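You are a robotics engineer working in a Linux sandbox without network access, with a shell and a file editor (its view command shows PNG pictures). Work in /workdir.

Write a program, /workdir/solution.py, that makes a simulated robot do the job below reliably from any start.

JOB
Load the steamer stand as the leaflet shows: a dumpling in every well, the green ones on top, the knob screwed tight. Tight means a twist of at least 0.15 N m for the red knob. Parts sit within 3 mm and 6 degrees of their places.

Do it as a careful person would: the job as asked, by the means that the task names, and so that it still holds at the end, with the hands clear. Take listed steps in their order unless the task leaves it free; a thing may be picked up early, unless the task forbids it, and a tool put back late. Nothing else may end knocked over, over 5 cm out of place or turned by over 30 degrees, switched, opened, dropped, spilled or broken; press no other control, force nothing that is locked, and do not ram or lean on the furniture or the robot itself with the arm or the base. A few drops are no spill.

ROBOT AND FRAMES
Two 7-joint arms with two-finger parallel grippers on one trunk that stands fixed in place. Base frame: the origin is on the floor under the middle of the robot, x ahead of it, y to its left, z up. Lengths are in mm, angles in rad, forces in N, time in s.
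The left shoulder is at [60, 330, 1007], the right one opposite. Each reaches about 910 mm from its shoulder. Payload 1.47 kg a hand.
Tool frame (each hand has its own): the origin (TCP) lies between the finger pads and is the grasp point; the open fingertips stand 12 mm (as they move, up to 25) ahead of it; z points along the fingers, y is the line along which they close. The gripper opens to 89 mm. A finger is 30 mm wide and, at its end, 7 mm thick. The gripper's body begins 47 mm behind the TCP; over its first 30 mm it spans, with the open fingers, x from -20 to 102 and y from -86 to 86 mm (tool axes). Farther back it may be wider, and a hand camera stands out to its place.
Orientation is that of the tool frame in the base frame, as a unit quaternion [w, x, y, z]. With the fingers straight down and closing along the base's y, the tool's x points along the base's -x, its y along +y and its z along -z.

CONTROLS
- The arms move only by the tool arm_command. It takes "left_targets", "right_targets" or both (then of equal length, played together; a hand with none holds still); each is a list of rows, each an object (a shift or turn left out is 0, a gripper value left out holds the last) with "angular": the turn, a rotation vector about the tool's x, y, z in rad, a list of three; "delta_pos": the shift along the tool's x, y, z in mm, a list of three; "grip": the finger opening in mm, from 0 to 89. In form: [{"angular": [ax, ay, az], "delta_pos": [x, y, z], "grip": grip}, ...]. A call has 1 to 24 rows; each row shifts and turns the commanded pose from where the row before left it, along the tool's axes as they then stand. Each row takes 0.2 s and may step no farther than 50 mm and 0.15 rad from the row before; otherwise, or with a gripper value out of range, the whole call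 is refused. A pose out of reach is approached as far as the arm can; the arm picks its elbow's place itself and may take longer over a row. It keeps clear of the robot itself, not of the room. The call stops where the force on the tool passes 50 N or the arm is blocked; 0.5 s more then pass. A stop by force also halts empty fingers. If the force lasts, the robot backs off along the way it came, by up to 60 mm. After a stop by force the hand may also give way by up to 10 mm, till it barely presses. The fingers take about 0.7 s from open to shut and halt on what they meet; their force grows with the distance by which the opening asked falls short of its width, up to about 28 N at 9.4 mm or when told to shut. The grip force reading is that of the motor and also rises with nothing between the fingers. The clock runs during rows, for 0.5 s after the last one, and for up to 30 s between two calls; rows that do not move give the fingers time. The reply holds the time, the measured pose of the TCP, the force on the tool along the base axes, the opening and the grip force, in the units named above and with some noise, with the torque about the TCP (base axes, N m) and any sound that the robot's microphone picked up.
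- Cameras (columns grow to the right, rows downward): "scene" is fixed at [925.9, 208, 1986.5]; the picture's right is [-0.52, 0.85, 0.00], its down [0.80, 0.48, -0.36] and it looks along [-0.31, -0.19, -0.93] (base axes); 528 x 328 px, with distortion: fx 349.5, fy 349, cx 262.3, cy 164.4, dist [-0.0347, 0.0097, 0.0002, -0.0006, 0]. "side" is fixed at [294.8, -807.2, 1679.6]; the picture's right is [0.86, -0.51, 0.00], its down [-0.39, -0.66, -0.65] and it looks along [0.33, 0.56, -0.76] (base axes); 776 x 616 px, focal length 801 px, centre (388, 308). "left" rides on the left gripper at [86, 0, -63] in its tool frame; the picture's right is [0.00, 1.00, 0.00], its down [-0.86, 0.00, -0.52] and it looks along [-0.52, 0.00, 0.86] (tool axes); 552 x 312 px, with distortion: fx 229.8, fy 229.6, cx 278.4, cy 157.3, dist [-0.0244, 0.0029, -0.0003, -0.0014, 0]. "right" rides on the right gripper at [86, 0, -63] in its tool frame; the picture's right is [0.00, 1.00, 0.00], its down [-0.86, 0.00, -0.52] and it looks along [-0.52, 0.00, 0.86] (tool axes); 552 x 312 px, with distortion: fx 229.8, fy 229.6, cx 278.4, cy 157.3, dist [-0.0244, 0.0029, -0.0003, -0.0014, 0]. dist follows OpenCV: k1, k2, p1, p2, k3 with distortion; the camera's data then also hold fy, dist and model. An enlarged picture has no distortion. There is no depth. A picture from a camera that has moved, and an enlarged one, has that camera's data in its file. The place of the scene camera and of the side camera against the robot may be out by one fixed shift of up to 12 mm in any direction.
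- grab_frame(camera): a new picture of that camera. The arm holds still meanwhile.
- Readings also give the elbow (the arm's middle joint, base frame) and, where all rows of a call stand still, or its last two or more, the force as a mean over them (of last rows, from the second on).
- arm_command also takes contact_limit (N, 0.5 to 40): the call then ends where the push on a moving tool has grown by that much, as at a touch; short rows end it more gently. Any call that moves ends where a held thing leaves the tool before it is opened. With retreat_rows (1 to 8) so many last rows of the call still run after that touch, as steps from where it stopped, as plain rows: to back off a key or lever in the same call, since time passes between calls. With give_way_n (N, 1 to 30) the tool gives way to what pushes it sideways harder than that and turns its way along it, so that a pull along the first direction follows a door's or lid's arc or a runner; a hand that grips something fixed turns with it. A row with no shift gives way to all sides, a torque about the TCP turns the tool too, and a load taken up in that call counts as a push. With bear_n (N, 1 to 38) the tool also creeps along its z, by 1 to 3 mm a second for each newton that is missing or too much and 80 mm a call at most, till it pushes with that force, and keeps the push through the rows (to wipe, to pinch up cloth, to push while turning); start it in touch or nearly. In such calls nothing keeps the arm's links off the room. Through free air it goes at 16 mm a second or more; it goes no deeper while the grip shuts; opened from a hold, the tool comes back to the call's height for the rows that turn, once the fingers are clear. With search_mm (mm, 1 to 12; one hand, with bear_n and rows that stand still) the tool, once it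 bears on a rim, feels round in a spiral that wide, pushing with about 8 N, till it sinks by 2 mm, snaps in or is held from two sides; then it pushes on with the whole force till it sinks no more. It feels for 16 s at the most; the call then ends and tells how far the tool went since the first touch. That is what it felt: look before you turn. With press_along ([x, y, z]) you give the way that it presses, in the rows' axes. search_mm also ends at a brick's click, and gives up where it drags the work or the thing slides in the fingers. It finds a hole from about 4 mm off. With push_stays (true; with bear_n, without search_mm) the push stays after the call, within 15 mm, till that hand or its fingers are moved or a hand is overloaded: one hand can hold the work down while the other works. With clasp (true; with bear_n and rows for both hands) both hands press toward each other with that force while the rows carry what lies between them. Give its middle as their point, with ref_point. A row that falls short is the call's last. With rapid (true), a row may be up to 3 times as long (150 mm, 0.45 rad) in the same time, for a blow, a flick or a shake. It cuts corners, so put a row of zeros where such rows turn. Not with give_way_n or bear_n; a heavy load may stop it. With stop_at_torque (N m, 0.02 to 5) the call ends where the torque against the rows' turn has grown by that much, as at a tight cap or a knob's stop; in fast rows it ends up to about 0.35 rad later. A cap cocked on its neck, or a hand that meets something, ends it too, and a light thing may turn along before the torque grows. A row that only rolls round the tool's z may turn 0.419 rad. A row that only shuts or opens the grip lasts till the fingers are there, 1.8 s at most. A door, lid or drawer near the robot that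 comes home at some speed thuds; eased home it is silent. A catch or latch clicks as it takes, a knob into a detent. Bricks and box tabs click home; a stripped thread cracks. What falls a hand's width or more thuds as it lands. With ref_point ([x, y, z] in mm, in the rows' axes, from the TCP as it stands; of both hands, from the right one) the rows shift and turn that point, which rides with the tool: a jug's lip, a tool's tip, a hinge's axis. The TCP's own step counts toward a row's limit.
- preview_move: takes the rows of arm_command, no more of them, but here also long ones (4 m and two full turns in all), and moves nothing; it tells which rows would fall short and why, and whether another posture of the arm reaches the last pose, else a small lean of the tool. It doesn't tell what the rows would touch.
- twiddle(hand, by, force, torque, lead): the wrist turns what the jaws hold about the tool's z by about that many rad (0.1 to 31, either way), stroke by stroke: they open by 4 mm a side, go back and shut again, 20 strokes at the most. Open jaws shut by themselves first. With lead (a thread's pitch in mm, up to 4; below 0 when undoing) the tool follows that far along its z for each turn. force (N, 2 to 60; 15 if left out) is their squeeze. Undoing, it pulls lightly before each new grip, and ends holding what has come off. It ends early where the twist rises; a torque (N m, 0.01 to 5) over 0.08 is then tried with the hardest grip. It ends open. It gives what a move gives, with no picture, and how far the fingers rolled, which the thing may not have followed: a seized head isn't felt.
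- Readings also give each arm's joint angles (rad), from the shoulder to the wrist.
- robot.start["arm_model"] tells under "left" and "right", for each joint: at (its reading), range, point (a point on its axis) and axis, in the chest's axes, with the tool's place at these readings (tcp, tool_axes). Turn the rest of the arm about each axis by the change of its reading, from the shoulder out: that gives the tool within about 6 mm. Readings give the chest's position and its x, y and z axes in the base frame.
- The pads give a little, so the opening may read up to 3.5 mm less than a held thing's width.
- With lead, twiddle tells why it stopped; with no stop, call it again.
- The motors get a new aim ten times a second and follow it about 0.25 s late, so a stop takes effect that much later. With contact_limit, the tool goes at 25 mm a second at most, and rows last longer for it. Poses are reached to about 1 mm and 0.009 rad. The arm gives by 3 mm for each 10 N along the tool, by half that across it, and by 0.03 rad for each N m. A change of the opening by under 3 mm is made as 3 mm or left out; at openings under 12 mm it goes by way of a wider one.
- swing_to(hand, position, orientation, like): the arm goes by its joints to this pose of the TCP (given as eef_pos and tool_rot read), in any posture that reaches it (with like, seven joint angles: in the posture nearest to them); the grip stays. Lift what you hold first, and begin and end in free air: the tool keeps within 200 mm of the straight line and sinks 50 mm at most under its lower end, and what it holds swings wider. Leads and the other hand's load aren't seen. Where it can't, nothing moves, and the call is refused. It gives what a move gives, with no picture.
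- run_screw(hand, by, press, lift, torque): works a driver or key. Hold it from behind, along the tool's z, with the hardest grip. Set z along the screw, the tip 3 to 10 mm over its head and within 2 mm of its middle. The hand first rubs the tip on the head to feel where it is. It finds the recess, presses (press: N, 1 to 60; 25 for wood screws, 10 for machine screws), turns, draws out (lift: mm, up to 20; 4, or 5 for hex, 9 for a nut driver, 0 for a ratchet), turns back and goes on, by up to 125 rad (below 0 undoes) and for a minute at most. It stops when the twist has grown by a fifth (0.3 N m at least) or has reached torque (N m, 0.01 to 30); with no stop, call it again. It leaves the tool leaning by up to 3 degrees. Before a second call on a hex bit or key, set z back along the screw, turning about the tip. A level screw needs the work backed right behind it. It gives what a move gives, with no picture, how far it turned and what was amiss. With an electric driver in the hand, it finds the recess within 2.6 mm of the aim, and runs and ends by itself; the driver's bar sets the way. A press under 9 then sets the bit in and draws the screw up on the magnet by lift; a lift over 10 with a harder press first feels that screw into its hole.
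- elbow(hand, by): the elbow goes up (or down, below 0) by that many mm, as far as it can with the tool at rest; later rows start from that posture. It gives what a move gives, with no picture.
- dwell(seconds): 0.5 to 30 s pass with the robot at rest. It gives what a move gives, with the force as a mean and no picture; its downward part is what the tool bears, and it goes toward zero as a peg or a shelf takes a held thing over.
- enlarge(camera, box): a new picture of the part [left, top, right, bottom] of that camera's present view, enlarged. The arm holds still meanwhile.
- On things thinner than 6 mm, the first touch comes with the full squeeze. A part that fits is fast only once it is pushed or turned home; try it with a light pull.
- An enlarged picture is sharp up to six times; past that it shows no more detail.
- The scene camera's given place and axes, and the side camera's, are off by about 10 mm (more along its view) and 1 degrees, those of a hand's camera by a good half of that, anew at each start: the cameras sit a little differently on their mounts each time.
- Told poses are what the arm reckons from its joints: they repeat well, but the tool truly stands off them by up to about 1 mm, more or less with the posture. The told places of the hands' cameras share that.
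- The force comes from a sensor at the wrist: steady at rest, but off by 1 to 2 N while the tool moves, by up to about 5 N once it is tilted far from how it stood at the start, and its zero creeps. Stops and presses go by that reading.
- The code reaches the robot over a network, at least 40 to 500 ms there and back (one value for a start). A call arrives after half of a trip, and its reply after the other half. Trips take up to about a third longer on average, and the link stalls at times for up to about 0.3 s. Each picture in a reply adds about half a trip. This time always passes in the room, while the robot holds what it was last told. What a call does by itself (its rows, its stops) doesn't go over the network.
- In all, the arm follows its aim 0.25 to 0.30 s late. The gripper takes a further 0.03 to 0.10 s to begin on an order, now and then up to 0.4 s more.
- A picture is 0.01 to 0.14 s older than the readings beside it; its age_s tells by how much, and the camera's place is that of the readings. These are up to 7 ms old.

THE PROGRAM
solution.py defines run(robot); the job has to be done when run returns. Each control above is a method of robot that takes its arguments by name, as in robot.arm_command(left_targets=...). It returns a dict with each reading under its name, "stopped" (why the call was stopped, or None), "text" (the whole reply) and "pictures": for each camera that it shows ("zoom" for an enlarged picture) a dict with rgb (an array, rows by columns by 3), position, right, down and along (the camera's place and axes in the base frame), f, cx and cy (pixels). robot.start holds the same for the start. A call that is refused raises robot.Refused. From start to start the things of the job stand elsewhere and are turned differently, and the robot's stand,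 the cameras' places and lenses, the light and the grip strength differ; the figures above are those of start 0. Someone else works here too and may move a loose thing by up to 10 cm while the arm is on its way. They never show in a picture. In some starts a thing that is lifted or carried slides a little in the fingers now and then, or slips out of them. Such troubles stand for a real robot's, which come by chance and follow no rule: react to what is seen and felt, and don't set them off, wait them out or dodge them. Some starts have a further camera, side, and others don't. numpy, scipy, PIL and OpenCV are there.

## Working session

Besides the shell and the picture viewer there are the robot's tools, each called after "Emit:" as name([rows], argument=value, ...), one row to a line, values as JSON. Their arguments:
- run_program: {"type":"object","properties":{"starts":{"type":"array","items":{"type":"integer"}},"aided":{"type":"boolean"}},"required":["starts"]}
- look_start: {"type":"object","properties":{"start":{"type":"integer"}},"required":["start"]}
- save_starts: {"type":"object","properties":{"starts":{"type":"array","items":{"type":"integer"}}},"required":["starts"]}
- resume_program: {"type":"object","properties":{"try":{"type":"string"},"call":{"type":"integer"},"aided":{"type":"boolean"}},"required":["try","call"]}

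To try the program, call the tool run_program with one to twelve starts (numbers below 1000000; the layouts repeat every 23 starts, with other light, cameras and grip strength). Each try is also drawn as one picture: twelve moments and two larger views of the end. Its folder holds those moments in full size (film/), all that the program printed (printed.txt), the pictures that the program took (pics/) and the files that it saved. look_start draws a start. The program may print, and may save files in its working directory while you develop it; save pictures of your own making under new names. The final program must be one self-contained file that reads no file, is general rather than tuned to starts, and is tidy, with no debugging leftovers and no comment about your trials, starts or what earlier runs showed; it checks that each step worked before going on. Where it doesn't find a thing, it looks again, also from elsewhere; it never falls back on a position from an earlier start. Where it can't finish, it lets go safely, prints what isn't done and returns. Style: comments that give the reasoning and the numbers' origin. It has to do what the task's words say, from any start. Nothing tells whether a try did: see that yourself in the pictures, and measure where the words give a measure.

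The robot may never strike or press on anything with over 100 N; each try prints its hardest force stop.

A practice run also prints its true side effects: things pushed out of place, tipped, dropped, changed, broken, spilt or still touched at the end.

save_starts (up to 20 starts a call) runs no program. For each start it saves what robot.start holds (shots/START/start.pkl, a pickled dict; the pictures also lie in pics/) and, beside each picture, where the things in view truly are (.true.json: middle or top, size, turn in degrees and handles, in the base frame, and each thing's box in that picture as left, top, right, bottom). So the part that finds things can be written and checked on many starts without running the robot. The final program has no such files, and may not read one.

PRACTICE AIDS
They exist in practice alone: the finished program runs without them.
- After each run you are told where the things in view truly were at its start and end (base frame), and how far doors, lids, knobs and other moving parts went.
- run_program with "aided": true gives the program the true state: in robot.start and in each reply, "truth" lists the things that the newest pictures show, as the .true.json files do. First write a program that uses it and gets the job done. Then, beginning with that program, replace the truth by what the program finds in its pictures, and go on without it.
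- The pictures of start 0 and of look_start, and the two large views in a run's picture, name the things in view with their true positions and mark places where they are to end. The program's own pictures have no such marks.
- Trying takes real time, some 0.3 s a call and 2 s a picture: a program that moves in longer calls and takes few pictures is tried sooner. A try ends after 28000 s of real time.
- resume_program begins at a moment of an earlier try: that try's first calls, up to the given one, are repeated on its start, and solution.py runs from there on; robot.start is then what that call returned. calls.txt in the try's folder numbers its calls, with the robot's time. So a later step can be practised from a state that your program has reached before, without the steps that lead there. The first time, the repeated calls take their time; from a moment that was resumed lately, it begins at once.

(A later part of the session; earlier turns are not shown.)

```bash
cd /workdir && cat src/e_scene.py src/f_plan.py
```

```text
# ----------------------------------------------------------------------------------------------
# What lies where
# ----------------------------------------------------------------------------------------------
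SMALL = (WHEAT, GREEN, SHORT, LONG, KNOB)


def colour_mask(view, colour):
    return colour(*np.moveaxis(view.tone, -1, 0))


def thick_spots(mask, least, apart):
    """Pixel places (column, row) and radii of the largest circles that fit a mask, `apart` from each other."""
    depth = cv2.distanceTransform(np.pad(mask, 1).astype(np.uint8), cv2.DIST_L2, 5)[1:-1, 1:-1]
    spots = []
    while depth.max() >= least:
        _, radius, _, place = cv2.minMaxLoc(depth)
        spots.append((np.array(place, float), radius))
        cv2.circle(depth, place, round(max(apart, 1.4 * radius)), 0, -1)
    return spots


def blobs(view, kind, scale, nearer):
    """Pixels at which a part of this kind may be, at this scale or up to so many times nearer."""
    mask = colour_mask(view, kind.colour) & (view.covered < 0.5)
    if kind is WHEAT:
        mask &= view.contrast < 0.10 + 0.15 / scale
    mask = cv2.morphologyEx(mask.astype(np.uint8), cv2.MORPH_OPEN, disc(scale))
    # Highlights and bores leave holes.
    mask = ndimage.binary_fill_holes(cv2.morphologyEx(mask, cv2.MORPH_CLOSE, disc((0 if kind is WHEAT else 3) * scale)))
    if kind in (WHEAT, GREEN):
        return [uv for uv, radius in thick_spots(mask, 9 * scale, 26 * scale) if radius < 24 * scale * nearer]
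    count, _, stats, centres = cv2.connectedComponentsWithStats(mask.astype(np.uint8))
    return [centres[i] for i in range(1, count) if 130 < stats[i, 4] / scale ** 2 < 1600 * nearer ** 2]


def best_pose(views, kind, point, floors, enough):
    """The pose that explains the pictures best, of a part near `point` that rests at one of these heights."""
    def each(thing, slack):      # views from different postures disagree by a millimetre, so each may shift it
        fits = [fit_outline([view], thing, slack, (2, 1.2)) for view in views]
        return replace(thing, match=np.mean([fit.match for fit in fits]))

    def resting(frame, floor):
        guess = Thing(kind, point * [1, 1, 0], frame)
        return replace(guess, centre=guess.centre + UP * (floor - guess.bottom()))

    upright = max((each(fit_outline(views, resting(np.eye(3), floor), (10, 10, 0.1, 0.1), (9, 6, 4, 2)), (1, 1, 0.3, 0.1))
                   for floor in floors), key=lambda fit: fit.match)
    upright.frame = np.eye(3)
    if upright.match > enough:
        return upright
    starts = ([(90, yaw) for yaw in range(0, 180, 45)] if kind in (SHORT, LONG) else
              [(90, yaw) for yaw in range(0, 360, 45)] + [(180, 0)] if kind is KNOB else
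              [(tilt, yaw) for tilt in (30, 71, 159) for yaw in range(0, 360, 90)])
    fits = [fit_outline(views, resting(turn(heading(yaw), tilt), min(floors)), (10, 10, 3, 30), (9, 6, 4, 2, 1.2))
            for tilt, yaw in starts]
    fits = [each(fit_outline(views, fit, (10, 10, 3, 30), (2, 1.2)), (1, 1, 1, 0.1))
            for fit in sorted(fits, key=lambda fit: -fit.match)[:4]]
    best = max(fits, key=lambda fit: fit.match)
    if len(views) > 1: dbg('     poses', round(upright.match, 2), [(round(float(f.match), 2), round(tilt_of(f.axis)), round(bearing(f.axis)), round(float(f.bottom()), 1)) for f in fits])  #DBG
    return best if best.match > upright.match + 0.05 and tilt_of(best.axis) > 10 else upright


def dumpling_pose(views, guess, floors):
    """A dumpling's pose from its silhouettes, and by how much that matches better than any quite other one."""
    rises = np.linspace(1, -1, 3000)       # axes 4 degrees apart on a golden spiral, the first upright
    axes = heading(137.508 * np.arange(len(rises))) * np.sqrt(1 - rises ** 2)[:, None] + np.outer(rises, UP)
    sightings = []
    for view in views:
        sight = unit(guess.centre - view.C)
        near = fit_outline([view], guess, (10, 10, 0.5, 0.1), (12, 8, 4), axes=swing(sight))
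        near.centre = weigh_axes(view, near.centre, guess.axis[None])[1][0]
        matches, centres = weigh_axes(view, near.centre, axes)
        if matches.max() > 0.6 and coloured_share([view], near) > 0.25:
            sightings.append((matches, centres, np.eye(3) - np.outer(sight, sight)))
    if not sightings:
        return replace(guess, match=0.0), 0.0
    matches = np.mean([matches for matches, _, _ in sightings], 0)
    # Other things being equal, it lies on one of the three sides that bear it on level ground.
    marks = matches + 0.05 * np.exp(-np.square((tilt_of(axes)[:, None] - [0, 71, 159]) / 8)).max(1)
    best = 0 if marks[0] > marks.max() - 0.03 or tilt_of(axes[marks.argmax()]) < 12 else marks.argmax()
    centre = np.linalg.solve(sum(across for _, _, across in sightings) + 0.02 * np.eye(3),
                             sum(across @ centres[best] for _, centres, across in sightings) + 0.02 * guess.centre)
    fit = replace(guess, centre=centre, frame=swing(axes[best]), match=matches[best])
    lift = min((floor - fit.bottom() for floor in floors), key=abs)
    fit.centre = centre + UP * lift * (abs(lift) < 3.5)
    return fit, (marks[best] - marks[axes @ axes[best] < 0.8].max()) * (len(sightings) > 1)


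class Table:
    """The board's outline and the furniture round it, worked out from views from above."""

    HALF = np.array([124.0, 500.0])      # half the board's size
    CELL = 2.5
    GRID = np.stack(np.meshgrid(np.arange(300, 1000, CELL), np.arange(-850, 850, CELL), indexing="ij"), -1)

    def chart(self, views, colour, z):
        """For each cell of the plane at this height, the share of the views that show this colour there."""
        points = np.dstack([self.GRID, np.full(self.GRID.shape[:2], z)])
        votes, seen = np.zeros((2, *points.shape[:2]))
        for view in views:
            uv = view.project(points)
            shown = view.shows(uv)
            seen += shown
            votes += shown * sample(colour_mask(view, colour).astype(np.float32), uv)
        return votes / np.maximum(seen, 1)

    def discs(self, views, kind, floor):
        """Steel discs of this kind's size that rest at this height, each with the views that show it."""
        steel = (self.chart(views, is_steel, floor + kind.height) > 0.4).astype(np.uint8)
        steel = ndimage.binary_fill_holes(cv2.morphologyEx(steel, cv2.MORPH_CLOSE, disc(2)))
        found = []
        for (column, row), _ in thick_spots(steel, 40 / self.CELL, 100 / self.CELL):
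            guess = standing(kind, self.GRID[int(row), int(column)], floor)
            near = [view for view in views if view.holds(view.project(guess.centre), -30)]
            found.append((fit_outline(near, guess, (30, 30, 0.3, 2), (20, 14, 8, 4, 2), 1.5), near))
        return sorted(found, key=lambda pair: -pair[0].match)

    def find_plates(self, views):
        """The plates that lie on the table: discs with vents."""
        plates = [max((fit_vents(near, replace(rim, frame=rim.frame @ turn(UP, yaw)), (10, 10, 4, 6, 20))
                       for yaw in range(0, 90, 15)), key=lambda fit: fit.match)
                  for rim, near in self.discs(views, PLATE, BOARD_Z)]
        return [replace(plate, sure=True) for plate in plates if plate.match >= 14 and plate.centre[2] < BOARD_Z + 25]

    def find_board(self, views):
        """The board is wood with cloth beyond its far edge and its ends.  (The floor before it looks like wood.)"""
        evidence = (self.chart(views, is_wood, BOARD_Z) - self.chart(views, is_cloth, BOARD_Z)).astype(np.float32)
        offsets = np.moveaxis(np.mgrid[-80:81, -220:221], 0, -1) * self.CELL
        best = -np.inf
        for angle in np.arange(-5, 5.1, 0.5):
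            axes = turn(UP, angle)[:2, :2]
            across, along = np.moveaxis(offsets @ axes, -1, 0)
            inside = np.minimum(self.HALF[0] - across, self.HALF[1] - abs(along))
            template = (np.clip(inside / 2, -1, 1) * (abs(inside) < 25) + 0.1 * (inside > 25)) * (across > -self.HALF[0])
            _, score, _, (column, row) = cv2.minMaxLoc(cv2.filter2D(evidence, -1, template, borderType=cv2.BORDER_CONSTANT))
            if score > best:
                best, self.middle, self.axes = score, self.GRID[row, column], axes

    def inset(self, points):
        """How far points lie inside the board's outline; below 0 if outside."""
        return np.minimum(*np.moveaxis(self.HALF - abs((points[..., :2] - self.middle) @ self.axes), -1, 0))

    def before(self, points):
        """How far points lie before the board's near edge, where the table ends too."""
        return -self.HALF[0] - (points[..., :2] - self.middle) @ self.axes[:, 0]

    def floor(self, points, margin=0.0):
        return np.where(self.inset(points) > -margin, BOARD_Z, CLOTH_Z)

    def is_open(self, view, point):
        """Whether a point lies on the board or amid bare cloth, not on furniture or beyond the table."""
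        around = view.project(point * [1, 1, 0] + UP * CLOTH_Z + ring(30, 24))
        around = around[view.shows(around)]
        return self.inset(point) > -5 or self.before(point) < 10 and is_cloth(*sample(view.tone, around).T).sum() > 0.3 * len(around)

    def floors(self, point):
        """What a part at this place may rest on: near the board's edge, either."""
        return sorted({float(self.floor(point, -20)), float(self.floor(point, 20))})

    def find_parts(self, views, tier=None):
        """The small parts on the board, on the cloth and on the stand's top plate, the surest first."""
        sightings = []
        for view in views:
            scale = float(view.scale(view.at_height(view.centre, BOARD_Z + 10)))
            for kind in SMALL:
                for uv in blobs(view, kind, scale, 1.6 if tier else 1.0):
                    floors = self.floors(view.at_height(uv, BOARD_Z + 12))
                    if tier:
                        off = [np.linalg.norm((view.at_height(uv, z) - tier.centre)[:2])
                               for z in np.linspace(tier.centre[2] + 10, BOARD_Z + 50, 4)]
                        if off[0] < PLATE.radius - 8:
                            floors = [tier.place(WELLS[0])[2]]
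                        elif min(off) < PLATE.radius - 8:      # a glimpse of a lower tier
                            continue
                    point = view.at_height(uv, floors[-1] + kind.height * (0.5 if kind in (WHEAT, GREEN) else 0.7))
                    if view.holds(uv, 11 * scale) and (floors[0] > BOARD_Z or self.is_open(view, point)):
                        thing = best_pose([view], kind, point, floors, 0.72)
                        share = coloured_share([view], thing)
                        LOG.append(('cand', kind.name, thing.centre, thing.axis, thing.match, share, view.n))  #DBG
                        if thing.match > 0.55 and share > 0.45:
                            sightings.append(thing)
        found = []
        for thing in sorted(sightings, key=lambda thing: -thing.match):
            if all(np.linalg.norm((thing.centre - other.centre)[:2]) > 18 for other in found):
                same = [s for s in sightings if s.kind is thing.kind and np.linalg.norm(s.centre - thing.centre) < 16]
                chances = sum(view.holds(view.project(thing.centre), 20 * view.scale(thing.centre)) for view in views)
                found.append(replace(thing, match=thing.match - 0.12 * max(chances - len(same), 0)))
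        return sorted(found, key=lambda thing: -thing.match)

    def ceiling(self, points):
        """Views from above say little of heights, so these are bounded by what was measured of the furniture:
        the cup and the rolling board are low, the bowls behind them 115 mm high, the leaflet leans back by 30 degrees."""
        across, along = np.moveaxis((points[..., :2] - self.middle) @ self.axes, -1, 0)
        beyond = across - self.HALF[0] - 36
        return CLOTH_Z + np.maximum(np.where((beyond > 0) & (along > -330), 126, 48), 1.75 * beyond)

    def find_furniture(self, views, things):
        """Points on all beside the board that no line of sight to bare cloth, or to a part, has cleared."""
        masks = []
        for view in views:
            scale = float(view.scale(view.at_height(view.centre, BOARD_Z)))
            pixels = np.dstack(np.meshgrid(*map(np.arange, view.size)))
            other = (~colour_mask(view, is_cloth) & (self.inset(view.at_height(pixels, BOARD_Z)) < -5)).astype(np.uint8)
            for thing in things:
                cv2.fillConvexPoly(other, cv2.convexHull(view.project(thing.place(thing.kind.shell * 1.1)).astype(np.int32)), 0)
            other = cv2.morphologyEx(other, cv2.MORPH_OPEN, disc(5 * scale))       # shadows leave slivers only
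            count, labels, stats, _ = cv2.connectedComponentsWithStats(other)
            white = np.bincount(labels.ravel(), (colour_mask(view, is_steel) | colour_mask(view, is_wheat)).ravel())
            flour = (stats[:, 4] < 2500 * scale ** 2) & (white > 0.6 * stats[:, 4])
            other[flour[labels]] = 0
            masks.append(cv2.morphologyEx(other, cv2.MORPH_CLOSE, disc(4 * scale)))
        points = []
        for step, low, high in (4, 0, 48), (10, 40, 250):       # finely where the fingers go
            cells = np.moveaxis(np.mgrid[350:1050:step, -800:800:step, low + step / 2:high:step], 0, -1) + UP * CLOTH_Z
            solid = (self.inset(cells) < -6) & (self.before(cells) < 0) & (cells[..., 2] < self.ceiling(cells))
            for view, mask in zip(views, masks):
                uv = view.project(cells[solid])
                solid[solid.copy()] = ~view.shows(uv) | (sample(mask, uv) > 0)
            points.append(cells[solid & ~ndimage.binary_erosion(solid, border_value=1)])
        edge = np.concatenate([np.linspace(a, b, 200) for a, b in zip([(-1, -1), (-1, 1), (1, 1), (1, -1)],
                                                                     [(-1, 1), (1, 1), (1, -1), (-1, -1)])])
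        self.furniture = np.concatenate(points)
        self.rim = np.c_[self.middle + (edge * self.HALF) @ self.axes.T, np.full(len(edge), BOARD_Z - 3)]


def measure_tint(camera, views):
    """The board is by far the commonest brown in view; its tone tells a camera's cast and exposure."""
    tones = np.concatenate([view.raw_tone[::4, ::4].reshape(-1, 3) for view in views])
    brown = tones[(tones[:, 0] > 0.17) & (tones[:, 0] < 0.55) & (tones[:, 1] < -0.1)]
    camera.tint = np.median(brown, 0)
    for view in views:
        view.__dict__.pop("tone", None)


# ----------------------------------------------------------------------------------------------
# Choosing how to hold a part and how to get there
# ----------------------------------------------------------------------------------------------
@dataclass
class Grip:
    top: float          # height above the part's foot up to which its sides are parallel enough to hold
    bites: tuple        # how far below that the fingertips may reach
    waist: float        # the height at which it is widest
    width: float        # the gap that reads while it is held
    closed: float       # the opening to ask for
    opening: float      # the opening that passes it


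# A dumpling dents from 7 N on; an opening of 34 mm squeezes it with about 2 N.
GRIPS = {WHEAT: Grip(16, (8, 6), 12.5, 34.8, 34, 46), GREEN: Grip(16, (8, 6), 12.5, 34.8, 34, 46),
         SHORT: Grip(22, (12, 9, 6), 11, 19, 0, 28), LONG: Grip(38, (15, 10, 6), 19, 19, 0, 28),
         KNOB: Grip(28.5, (12, 8), 23, 30.5, 0, 40), PLATE: Grip(17, (12,), 17, 6, 0, 14)}
ROOMY = 6.0        # clearance beyond which more is no better: three times the error of eye and arm together
BACK = 70.0        # how far short of its goal the hand halts to look


@dataclass(eq=False)
class Hold:
    """A way to hold a part: the fingers close across its axis and lean by `pitch` against it."""
    pitch: float
    height: float       # where the fingertips cross the axis, above the part's centre
    spot: tuple         # that place in the tool frame
    cost: float

    def poses(self, centres, frames):
        R = frames @ attitude(0, self.pitch)
        return centres + self.height * frames[..., 2] - R @ self.spot, R


def holds_for(kind):
    """The holds worth trying, the plainest and firmest first."""
    grip = GRIPS[kind]
    tip = fingertip(grip.width)
    if kind is PLATE:       # by the rim, on either side of the hand
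        return [Hold(0, grip.top - grip.bites[0] - kind.height / 2, (0, side * 72, tip), 0) for side in (1, -1)]
    holds = []
    for pitch in (0, 10, -10, 20, -20, 28, -28, 34, -36, 40, -44, -52, -60):
        for bite in grip.bites:
            for x in (0, 5, -5, 10, -10):
                # The pad touches along the axis, from the fingertip to the part's top or the pad's side.
                length = min(bite, (14 - x * np.sign(pitch)) / max(abs(math.sin(math.radians(pitch))), 0.01))
                if length >= 5:
                    cost = abs(pitch) / 25 + (x / 10) ** 2 + 2 * (1 - length / grip.bites[0])
                    holds.append(Hold(pitch, grip.top - bite - kind.height / 2, (x, 0, tip), cost))
    # A part that has fallen over can also be taken round its waist, from any side, to be turned.
    for pitch in (side * angle for angle in (50, 60, 71, 90, 105, 120, 135, 159, 180) for side in (1, -1)):
        for depth, x in (7, 0), (4, 0), (5, 7), (5, -7):
            holds.append(Hold(pitch, grip.waist - kind.height / 2, (x, 0, tip - depth), 2.5 + (7 - depth) / 4 + abs(x) / 14))
    return sorted(holds, key=lambda hold: hold.cost)


HOLDS = {kind: holds_for(kind) for kind in GRIPS}


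def within(columns, low, high):
    return ((columns > low) & (columns < high)).all(-2)


class Room:
    """Answers how much room an arm has in given poses."""

    def __init__(self, table, things):
        self.table = table
        self.points = np.concatenate([table.furniture, table.rim] + [t.place(t.kind.shell) for t in things])
        self.columns = np.ascontiguousarray(self.points.T, np.float32)

    def clearance(self, arm, ps, Rs, boxes, enough=ROOMY):
        """For each pose, the least distance from these boxes to anything, up to `enough`."""
        tips = ps[:, None] + corners(boxes).reshape(-1, 3) @ np.swapaxes(Rs, 1, 2)
        # Heights are known better than outlines, so the table may come 3 mm closer.
        least = np.minimum((tips[..., 2] - self.table.floor(tips, 3)).min(1) + 3, enough)
        low, high = (boxes[:, k::2].T[..., None].astype(np.float32) for k in (0, 1))
        for start in range(0, len(ps), 24):
            part = slice(start, start + 24)
            span = tips[part].reshape(-1, 3).T[..., None]
            points = self.columns[:, within(self.columns, span.min(1) - enough, span.max(1) + enough)]
            local = np.swapaxes(Rs[part], 1, 2).astype(np.float32) @ (points - ps[part, :, None].astype(np.float32))
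            pose, index = np.nonzero(within(local, low.min(1) - enough, high.max(1) + enough))
            local = np.ascontiguousarray(local[pose, :, index].T)[:, None]
            out = np.maximum(low - local, local - high)
            distance = np.sqrt(np.square(np.maximum(out, 0)).sum(0)) + np.minimum(out.max(0), 0)
            np.minimum.at(least, start + pose, distance.min(0))
        # The wrist and the forearm that rises from it, as two balls.
        wrist = arm.wrist(ps, Rs)
        for centre in wrist, wrist + 110 * unit(unit((arm.shoulder - wrist) * [1, 1, 0]) + 0.6 * UP):
            least = np.minimum(least, self.tall.query(centre, distance_upper_bound=100)[0] - 68)
        return least

    @cached_property
    def tall(self):
        return cKDTree(self.points[self.points[:, 2] > BOARD_Z + 50])

    def hidden(self, thing, eye):
        """The share of a thing that other things hide from an eye."""
        sight = unit(thing.centre - eye)
        offsets = self.points - thing.centre
        offsets = offsets[(offsets @ sight < -5) & (self.points[:, 2] > BOARD_Z)]
        across = (offsets - np.outer(offsets @ sight, sight)) @ swing(sight)[:, :2]
        cells = np.floor(across[np.linalg.norm(across, axis=1) < 22] / 8)
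        return min(len(np.unique(cells, axis=0)) / 24, 1)

    def rate(self, arm, ps, Rs, gap, ways, length, least):
        """Marks for working poses that are reached by a straight move of this length; -inf if unfit."""
        slack = np.minimum(arm.slack(ps, Rs), arm.slack(ps - length * ways, Rs))
        roll, wrist = arm.roll_room(ps, Rs), arm.wrist(ps, Rs)
        fit = (slack > 4) & (roll > 25) & (Rs[:, 2, 2] < -0.4) & arm.clear_of_trunk(wrist)
        room = np.full(len(ps), ROOMY)
        for back in np.r_[0, np.arange(12, length, 24), length]:
            if fit.any():
                room[fit] = np.minimum(room[fit], self.clearance(arm, (ps - back * ways)[fit], Rs[fit], hand_boxes(gap)))
                fit &= room >= least
        return np.where(fit, room - ROOMY + np.minimum(slack / 40 - 1, 0) + np.minimum(roll / 70 - 1, 0), -np.inf)

    def route(self, arm, p, R, boxes):
        """Three legs to a pose (up, across and down), as low as leaves 12 mm of room on the way."""
        ends = self.clearance(arm, np.array([arm.p, p]), np.array([arm.R, R]), boxes, 12)
        best = (-np.inf, None)
        for level in np.arange(max(arm.p[2], p[2]), 1130, 25):
            for lean in 0, 1:      # straight up and down, or else along the fingers
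                over = [q + (level - q[2]) * (r[:, 2] / r[2, 2] if lean else UP) for q, r in ((arm.p, arm.R), (p, R))]
                over = [arm.tucked(q, r) for q, r in zip(over, (arm.R, R))]
                ps, Rs = arm.sweep((over[0], arm.R), arm.present_twist(), over[1], R)
                legs = [(np.linspace(arm.p, over[0], 8), np.array([arm.R] * 8)), (arm.tucked(ps, Rs), Rs),
                        (np.linspace(over[1], p, 8), np.array([R] * 8))]
                # Close by either end, the room that is there has to do.
                gone = [np.linalg.norm(ps - q, axis=1) for q in (arm.p, p)]
                needs = [min(ends[0], 5) - 1, np.minimum(np.minimum(*(e - 1 + d / 4 for e, d in zip(ends, gone))), 12),
                         min(ends[1], 5) - 1]
                spare = min((self.clearance(arm, *leg, boxes, 12) - need).min() for leg, need in zip(legs, needs))
                if spare >= 0:
                    return legs
                best = max(best, (spare, legs), key=lambda pair: pair[0])
        if best[0] < -8:
            raise Trouble("no free way for the hand")
        return best[1]


class Goals:
    """Poses in which a part may be let go: every place with every frame.  The hand comes down by `rise`."""

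    def __init__(self, kind, places, frames, rise, final):
        rows = [(place + UP * lift, frame, cost + more) for place, cost in places for frame, lift, more in frames]
        self.centres, self.frames, self.costs = map(np.array, zip(*rows))
        self.kind, self.rise, self.final = kind, rise, final

    def rate(self, arm, hold, room, least):
        ps, Rs = hold.poses(self.centres, self.frames)
        ways = np.tile(-UP, (len(ps), 1))
        return ps, Rs, room.rate(arm, ps, Rs, GRIPS[self.kind].opening, ways, self.rise, least) - self.costs


@dataclass(eq=False)
class Plan:
    arm: Arm
    thing: Thing
    hold: Hold
    pick: tuple         # the tool's pose at the part
    way: np.ndarray     # the direction in which it gets there
    goal: Thing         # the part as it is to be let go
    R: np.ndarray       # the tool's orientation there
    final: bool         # whether that is on the stand
    mark: float


def plan_move(arm, thing, room, goals, least, rng):
    """The best way for an arm to take a part to one of the goals with `least` mm of room, or None."""
    grasps = thing.frame @ turn(UP, np.arange(45, 360, 90) if thing.kind is PLATE else np.arange(0, 360, 15))
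    if thing.kind is not PLATE and tilt_of(thing.axis) > 10:       # so that some grasps close exactly level
        grasps = turn(UP, bearing(thing.axis)) @ turn((0, 1, 0), tilt_of(thing.axis)) @ turn(UP, np.arange(0, 360, 15))
    if thing.kind in SPACERS:                                       # either end may go up
        grasps = np.concatenate([grasps, grasps @ turn((1, 0, 0), 180)])
    best = None
    for hold in HOLDS[thing.kind]:
        if best and best.mark > -hold.cost - goals.costs.min() - 0.4:
            break
        if goals.final and thing.kind is KNOB and (hold.pitch or hold.spot[0]):     # it has to turn about the tool's z
            continue
        ps, Rs = hold.poses(thing.centre, grasps)
        ways = np.concatenate([np.tile(-UP, (len(ps), 1)), Rs[:, :, 2]])
        ps, Rs = np.concatenate([ps, ps]), np.concatenate([Rs, Rs])
        picks = room.rate(arm, ps, Rs, GRIPS[thing.kind].opening, ways, BACK, least)
        picks += (0.1 + thing.misses) * (rng.random(len(ps)) - 1) - 0.2 * (1 + ways[:, 2] > 0.01)
        if picks.max() == -np.inf or best and best.mark > picks.max() - hold.cost - goals.costs.min():
            continue
        qs, Qs, places = goals.rate(arm, hold, room, max(least, 2))
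        # Among equals, the pair with the least turn of the wrist between them.
        marks = picks[:, None] + places - abs(arm.twist(ps, Rs)[:, None] - arm.twist(qs, Qs)) / 600 - hold.cost
        i, j = np.unravel_index(marks.argmax(), marks.shape)
        if marks[i, j] > (best.mark if best else -np.inf):
            goal = Thing(thing.kind, goals.centres[j], goals.frames[j])
            best = Plan(arm, thing, hold, (ps[i], Rs[i]), ways[i], goal, Qs[j], goals.final, marks[i, j])
    return best


def redirect(plan, room, goals):
    """The plan with another goal for the part in the hand, or None."""
    _, Qs, marks = goals.rate(plan.arm, plan.hold, room, 2)
    j = marks.argmax()
    goal = Thing(goals.kind, goals.centres[j], goals.frames[j])
    return replace(plan, goal=goal, R=Qs[j], final=goals.final) if marks[j] > -np.inf else None
```

```bash
cd /workdir && sed -n 1,330p src/g_job.py
```

```text
# ----------------------------------------------------------------------------------------------
# The job
# ----------------------------------------------------------------------------------------------
LEAFLET = [SHORT, PLATE, *[WHEAT] * 4, LONG, PLATE, *[WHEAT] * 4, LONG, PLATE, *[GREEN] * 4, SHORT, KNOB]
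TURNS = np.arange(0, 360, 15)
WHOLE, CLEAR = [0, 0, 552, 312], [140, 40, 416, 196]      # a hand camera's view, and the part free of fingers


def apart(a, b):
    """Level distance."""
    return np.linalg.norm((a - b)[..., :2], axis=-1)


class Job:
    def __init__(self, robot):
        self.robot = robot
        self.arms = [Arm(robot, "left"), Arm(robot, "right")]
        self.table = Table()
        self.loose = []            # the parts that are still to be put on
        self.stand = None
        self.load = []             # the parts on the stand, in order
        self.stale = True          # whether things may lie otherwise than is known
        self.plan = None           # the last plan on which a part was picked up
        self.rng = np.random.default_rng(0)

    # ---- the state of the stand ----
    @property
    def tier(self):
        """The topmost plate on the stand."""
        return next((thing for thing in self.load[::-1] if thing.kind is PLATE), None)

    def seat(self, kind):
        """A part of this kind as it would sit next on the rod.  The leaflet has the wells on the diagonals."""
        height = sum(HUB if t.kind is PLATE else t.kind.height for t in self.load if t.kind not in DUMPLINGS)
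        yaw = bearing(self.tier.frame[:, 0]) if self.tier else 45.0
        return standing(kind, self.stand.centre, BOARD_Z + FOOT.height + height, yaw)

    def empty_wells(self):
        filled = [t.centre for t in self.load if t.kind in DUMPLINGS and t.centre[2] > self.tier.centre[2]]
        return [well for well in self.tier.place(WELLS) if all(apart(well, centre) > 20 for centre in filled)]

    def shift_stand(self, point, yaw=0.0):
        R = turn(UP, yaw)
        shift = (point - R @ self.stand.centre) * [1, 1, 0]
        self.stand, *self.load = (thing.carried(shift, R) for thing in (self.stand, *self.load))

    def room(self, without=None):
        return Room(self.table, [thing for thing in (self.stand, *self.load, *self.loose) if thing is not without])

    # ---- getting about ----
    def park(self, arm):
        self.climb(arm)
        arm.retire()

    def make_way(self, arm):
        """Before an arm sets out: the other one steps aside, and a posture that has flipped over is undone."""
        self.park(self.arms[arm is self.arms[0]])
        if abs(arm.joints[[0, 2]]).max() > 1.9:
            self.park(arm)

    def climb(self, arm):
        """Up to where the hand passes over the rod."""
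        if arm.p[2] < ROD_TOP + 45:
            self.travel(arm, arm.tucked(np.r_[min(arm.p[0], self.stand.centre[0] + 60), arm.p[1], 1010], arm.R), arm.R)

    def travel(self, arm, p, R, opening=None):
        """To a pose by a way that clears all that is known to stand about."""
        gap = arm.gap if opening is None else opening
        if gap < arm.gap - 3:
            arm.grip(opening)
        legs = self.room().route(arm, p, R, arm.boxes(gap))
        step = 30 if arm.held else 49
        for leg in legs:
            last = leg is legs[-1]
            if last or np.linalg.norm(leg[0][-1] - arm.p) > 1 or not np.allclose(leg[1][-1], arm.R, atol=0.01):
                arm.follow(*leg, step=step, rest=2 * last, grip=opening if leg is not legs[0] else None)
            if leg is legs[1]:
                arm.lift_elbow()

    def overhead(self, arm, x, y):
        """Camera straight down from 340 mm over the board: the fingers then clear the rod by 50 mm."""
        arm.fly(*arm.camera.pose_for(np.array([x, y, BOARD_Z]), 340, 180, 0))

    # ---- looking round ----
    def get_bearings(self):
        """Calibrate the cameras and find the board.  Returns the wide views taken for it."""
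        views = []
        for arm in self.arms:
            arm.retire()
        for arm in self.arms:
            for x, y in (740, 260), (620, 260), (700, 120), (700, 420):
                self.overhead(arm, x, arm.side * y)
                if arm.camera.calibrate():
                    break
            self.overhead(arm, 620, arm.side * 260)
            views.append(arm.camera.shoot(WHOLE))
            measure_tint(arm.camera, views[-1:])
            self.park(arm)
        self.table.find_board(views)
        return views

    def scan(self, wide=None, offset=0.0):
        """Overlapping views of the board and of the cloth beyond it, each 230 mm by 408."""
        views = []
        middle = self.table.middle
        rows = [(Table.HALF[0] + 85, (100, 300, 500)), (73, (600, 400, 200, 0)), (-73, (100, 300, 500))]
        for arm in self.arms:
            self.make_way(arm)
            self.climb(arm)
            arm.grip(89)
            for x, ys in rows:
                for y in ys:
                    # The clear part of the picture is centred 58 mm beyond the camera.
                    self.overhead(arm, max(middle[0] + x - 58, 440), middle[1] + arm.side * y + offset)
                    views.append(arm.camera.shoot(CLEAR))
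                    if wide is not None and x == rows[0][0]:
                        wide.append(arm.camera.shoot(WHOLE))
            measure_tint(arm.camera, [view for view in views if view.camera is arm.camera and view.C[0] > 500])
            self.park(arm)
        return views

    def survey(self, wide=None):
        """Find the stand and all loose parts anew.  With `wide` views, the furniture too."""
        views = self.scan(wide, 0.0 if self.stand is None else self.rng.uniform(-40, 40))
        if wide is not None:
            self.table.find_board(views + wide)
        plates = self.table.find_plates(views)
        self.find_stand(views, plates)
        known, self.loose = self.loose, []
        for thing in plates + self.table.find_parts(views, self.tier):
            same = [t for t in known if t.kind is thing.kind and apart(t.centre, thing.centre) < 5]
            if any(t.kind is thing.kind and np.linalg.norm(t.centre - thing.centre) < 12 for t in self.load):
                continue
            # A part that was put well inside the board stands; one at its edge, or new, may have tumbled.
            upright = tilt_of(thing.axis) < 10 and self.table.inset(thing.centre) > 9
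            self.loose.append(same[0] if same else replace(thing, sure=thing.sure or upright and not known))
        dbg('survey', self.stand.centre, [(k.name, [round(float(t.match), 2) for t in self.loose if t.kind is k]) for k in (*SMALL, PLATE)])  #DBG
        if wide is not None:
            self.table.find_furniture(views + wide, [self.stand, *self.loose])

    def find_stand(self, views, plates):
        tier = self.tier
        for disc_fit, near in self.table.discs(views, *((PLATE, tier.bottom()) if tier else (FOOT, BOARD_Z))):
            if disc_fit.match > 0.3 and self.table.inset(disc_fit.centre) > 0 and all(
                    apart(disc_fit.centre, plate.centre) > 70 for plate in plates):
                self.stand = self.stand or standing(FOOT, disc_fit.centre, BOARD_Z)
                self.shift_stand(disc_fit.centre)
                if tier:
                    fits = [fit_vents(near, replace(self.tier, frame=tier.frame @ turn(UP, yaw)), (3, 3, 0.5, 0.5, 20))
                            for yaw in (0, 15, -15, 30, -30, 45)]
                    fit = max(fits, key=lambda fit: fit.match)
                    self.shift_stand(disc_fit.centre, wrap(bearing(fit.frame[:, 0]) - bearing(tier.frame[:, 0]), 90))
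                return
        raise Lost("the stand is not to be seen")

    def snap(self, arm, point, radius):
        """A close view of a point, without what the rod and the parts hide there."""
        view = arm.camera.shoot_at(point, radius)
        rod = lathe([(5.5, BOARD_Z), (5.5, ROD_TOP + 1)]) + self.stand.centre * [1, 1, 0]
        depth = (rod - view.C) @ unit(point - view.C)
        view.cover(rod[(depth > 10) & (depth < np.linalg.norm(point - view.C) - 12)])
        for thing in self.load + self.loose:
            if thing.kind is not PLATE and 40 < (thing.centre - view.C) @ unit(point - view.C) < np.linalg.norm(point - view.C) - 25:
                view.cover(thing.place(thing.kind.shell))
        LOG.append(('cover', view.n, cv2.imencode('.png', view.covered.astype(np.uint8))[1]))  #DBG
        return view

    def swap(self, old, new):
        self.loose[self.loose.index(old)] = new
        return new

    def look_round(self, thing, slants):
        """Close views of a thing from ever other sides, at the first of these slants where there is room."""
        room, options = self.room(thing), []
        for arm in self.arms:
            for rank, slant in enumerate(slants):
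                for distance in 170, 220:
                    ps, Rs = arm.camera.pose_for(thing.centre, distance, TURNS, slant)
                    marks = room.rate(arm, ps, Rs, 60, np.tile(-UP, (len(ps), 1)), 12, 5)
                    marks += 0.3 * self.rng.random(len(ps)) - rank - distance / 100 - apart(arm.shoulder, thing.centre) / 300
                    options += [(mark - 8 * room.hidden(thing, p + R @ arm.camera.place), arm, p, R)
                                for p, R, mark in zip(ps, Rs, marks) if mark > -np.inf]
        while options:
            _, arm, p, R = options.pop(np.argmax([option[0] for option in options]))
            self.make_way(arm)
            self.travel(arm, p, R, 60)
            yield self.snap(arm, thing.centre, max(thing.kind.radius + 18, 34))
            sight = R @ CAMERA_AXES[:, 2]
            options = [(mark - 5 * (sight @ Q @ CAMERA_AXES[:, 2]) ** 2 - (other is not arm), other, q, Q)
                       for mark, other, q, Q in options]

    def on_tier(self, thing):
        return self.tier is not None and apart(thing.centre, self.tier.centre) < PLATE.radius and thing.centre[2] > self.tier.centre[2]

    def inspect(self, thing):
        """Find out which way up a part lies."""
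        floors = [self.tier.place(WELLS[0])[2]] if self.on_tier(thing) else self.table.floors(thing.centre)
        if thing.kind in DUMPLINGS:      # its flat base shows only from low down
            views, fit = [], replace(thing, match=0.0)
            for view in islice(self.look_round(thing, (72, 62, 45, 25)), 4):
                views.append(view)
                fit, lead = dumpling_pose(views, thing, floors)
                dbg('     lead', round(lead, 2), round(tilt_of(fit.axis)), round(bearing(fit.axis)), round(fit.match, 2))  #DBG
                if lead > 0.08:
                    break
        else:
            views = list(islice(self.look_round(thing, (45, 60, 25)), 2))
            fit = best_pose(views, thing.kind, thing.centre, floors, 0.9)
        dbg('  inspect', thing.kind.name, fit.centre, 'tilt', round(tilt_of(fit.axis)), round(bearing(fit.axis)), 'match', round(fit.match, 2), round(coloured_share(views, fit), 2), off(fit)); LOG.append(('fit', 'inspect', [v.n for v in views], pack(fit), pack(thing), floors, true(fit)))  #DBG
        if fit.match < 0.4 or coloured_share(views, fit) < 0.25:
            self.loose.remove(thing)
            raise Lost(f"a {thing.kind.name} is not where it was")
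        return self.swap(thing, replace(thing, centre=fit.centre, frame=fit.frame, sure=True))

    def adopt(self, kind):
        """Whether a dumpling that was left or dropped on the top plate proves to sit in a well, as it should."""
        for thing in [t for t in self.loose if t.kind is kind and kind in DUMPLINGS and self.on_tier(t)]:
            thing = thing if thing.sure else self.inspect(thing)
            # The collar leaves it 2 mm of play; one that rides on the collar is at least 5 mm off.
            if tilt_of(thing.axis) < 10 and min(apart(well, thing.centre) for well in self.empty_wells()) < 3.5:
                self.loose.remove(thing)
                self.load.append(thing)
                return True
        return False

    # ---- choosing ----
    def final_goals(self, kind):
        seat = self.seat(kind)
        frames = [(frame, 0, 0) for frame in turn(UP, TURNS)]
        if kind in DUMPLINGS:      # the far wells first: they have the fewest ways to be reached
            places = [(well + UP * kind.height / 2, (self.stand.centre[0] + 43 - well[0]) / 100) for well in self.empty_wells()]
            return Goals(kind, places, frames, BACK, True)
        if kind is KNOB:
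            return Goals(kind, [(standing(kind, seat.centre, ROD_TOP - 10).centre, 0)], frames, 30, True)
        if kind is PLATE:
            frames = [(seat.frame @ turn(UP, yaw), 0, 0) for yaw in range(45, 360, 90)]
        drops = (0,) if kind is PLATE else (2, 8, 14, 20)      # a spacer may slide the last bit by itself
        return Goals(kind, [(seat.centre + UP * drop, drop / 10) for drop in drops], frames, ROD_TOP + 15 - seat.bottom(), True)

    def spare_goals(self, thing, anyhow):
        """Free places on the board, where a part is set down to be taken again in a better way."""
        kind = thing.kind
        points = Table.GRID[::6, ::6].reshape(-1, 2)
        points = points[self.table.inset(points) > kind.radius + 18]
        others = [t for t in (self.stand, *self.loose) if t is not thing]
        free = np.min([apart(points, t.centre[:2]) - t.kind.radius - 12 * (t is self.stand) for t in others], 0) - kind.radius
        far = np.max([apart(points, arm.shoulder[:2]) for arm in self.arms], 0)
        costs = np.where(free > 12, np.maximum(60 - free, 0) / 20 + np.maximum(far - 630, 0) / 25, np.inf)
        places = []
        while len(places) < 4 and costs.min() < np.inf:
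            i = costs.argmin()
            places.append((np.r_[points[i], BOARD_Z], costs[i]))
            costs[apart(points, points[i]) < 45] = np.inf
        # A dumpling rights itself from up to 45 degrees, and has another rest at 71.
        tilts = {0: 0, 28: 0.8} if kind in DUMPLINGS else {0: 0}
        if tilt_of(thing.axis) > 110:      # too far to be turned upright in one move
            tilts |= {71: 2.5, 85: 3.5} if kind in DUMPLINGS else {90: 3}
        if anyhow:                         # as it lies, only out of its corner
            tilts.setdefault(round(tilt_of(thing.axis)), 4)
        frames = []
        for tilt, cost in tilts.items():
            for frame in (turn(UP, TURNS)[:, None] @ turn((0, 1, 0), sorted({tilt, -tilt}))).reshape(-1, 3, 3):
                lift = -Thing(kind, np.zeros(3), frame).bottom()
                frames += [(frame, lift + drop, cost + drop / 3) for drop in ((0, 4) if kind in DUMPLINGS else (0,))]
        return Goals(kind, places, frames, 50, False)

    def best_plan(self, thing, goals, least):
        room = self.room(thing)
        plans = [plan_move(arm, thing, room, goals, least, self.rng) for arm in self.arms]
        return max(filter(None, plans), key=lambda plan: plan.mark - 0.5 * plan.arm.parked, default=None)

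    def choose(self, kind):
        """A plan for the next part.  Straight to the stand if there is room, else by way of the board."""
        wanted = LEAFLET[len(self.load):].count(kind)
        things = sorted((t for t in self.loose if t.kind is kind), key=lambda t: -t.match - t.sure)[:wanted]
        if not things:
            raise Lost(f"no {kind.name} is to be seen")
        # First whatever lies on the stand, then the nearest, which makes room round the stand.
        things.sort(key=lambda t: (t.misses, t.centre[2] < BOARD_Z + 30, not t.sure, apart(t.centre, self.stand.centre)))
        for least in 4, 2, 0.5, -1.5:
            for final in True, False:
                for i, thing in enumerate(things):
                    if not thing.sure:
                        if any(t.sure and tilt_of(t.axis) < 10 for t in things) and final:
                            continue
                        thing = things[i] = self.inspect(thing)
                    # Only a dumpling that has been seen to stand goes into a well.
                    if final and kind in DUMPLINGS and tilt_of(thing.axis) > 10:
                        continue
                    goals = self.final_goals(kind) if final else self.spare_goals(thing, least <= 2 and not thing.moves)
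                    plan = self.best_plan(thing, goals, least)
                    if plan:
                        return plan
        raise Trouble(f"no {kind.name} can be reached")

    # ---- handling ----
    def pick(self, plan):
        arm, thing, (p, R) = plan.arm, plan.thing, plan.pick
        kind, grip, self.plan = thing.kind, GRIPS[thing.kind], plan
        self.make_way(arm)
        self.travel(arm, p - BACK * plan.way, R, grip.opening)
        view = self.snap(arm, thing.centre, kind.radius + 14)
        if kind is PLATE:
            fit = fit_vents([view], thing, (5, 5, 1, 2, 5))
            found = fit.match >= 8
        else:
            fit = fit_part(view, thing, 6)
            found = fit.match > 0.4
        dbg('  hover', fit.centre - thing.centre, round(fit.match, 2), off(fit)); LOG.append(('fit', 'hover', [view.n], pack(fit)))  #DBG
        if not found:
            self.loose.remove(thing)
            raise Lost(f"a {kind.name} is not where it was")
        shift = fit.centre - thing.centre
        thing = self.swap(thing, replace(fit, match=thing.match, misses=thing.misses + 1))
        p, arm.way_out = p + shift, arm.p + shift
        if self.room(thing).clearance(arm, p[None], R[None], hand_boxes(grip.opening))[0] < -2:
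            raise Trouble(f"no room for the fingers at the {kind.name}")
        arm.follow([arm.way_out, p - 30 * plan.way], [R, R], step=25, rest=1)
        arm.settle()
        if not arm.creep(p):
            thing.sure = kind is PLATE
            raise Trouble(f"the fingers met something on the way to the {kind.name}")
        arm.grip(grip.closed)
        dbg('  grip', arm.gap, arm.squeeze, 'err', arm.at - p)  #DBG
        arm.held = thing.seen_from(arm.at, arm.at_R)
        if kind is not PLATE:      # the pads centre it, and square it up
            axis = unit(arm.held.axis * [1, 0, 1])
            flip = kind in SPACERS and (plan.R @ axis) @ plan.goal.axis < 0
            arm.held = replace(arm.held, centre=arm.held.centre * [1, 0, 1], frame=swing(-axis if flip else axis))
        if not arm.grips():
```

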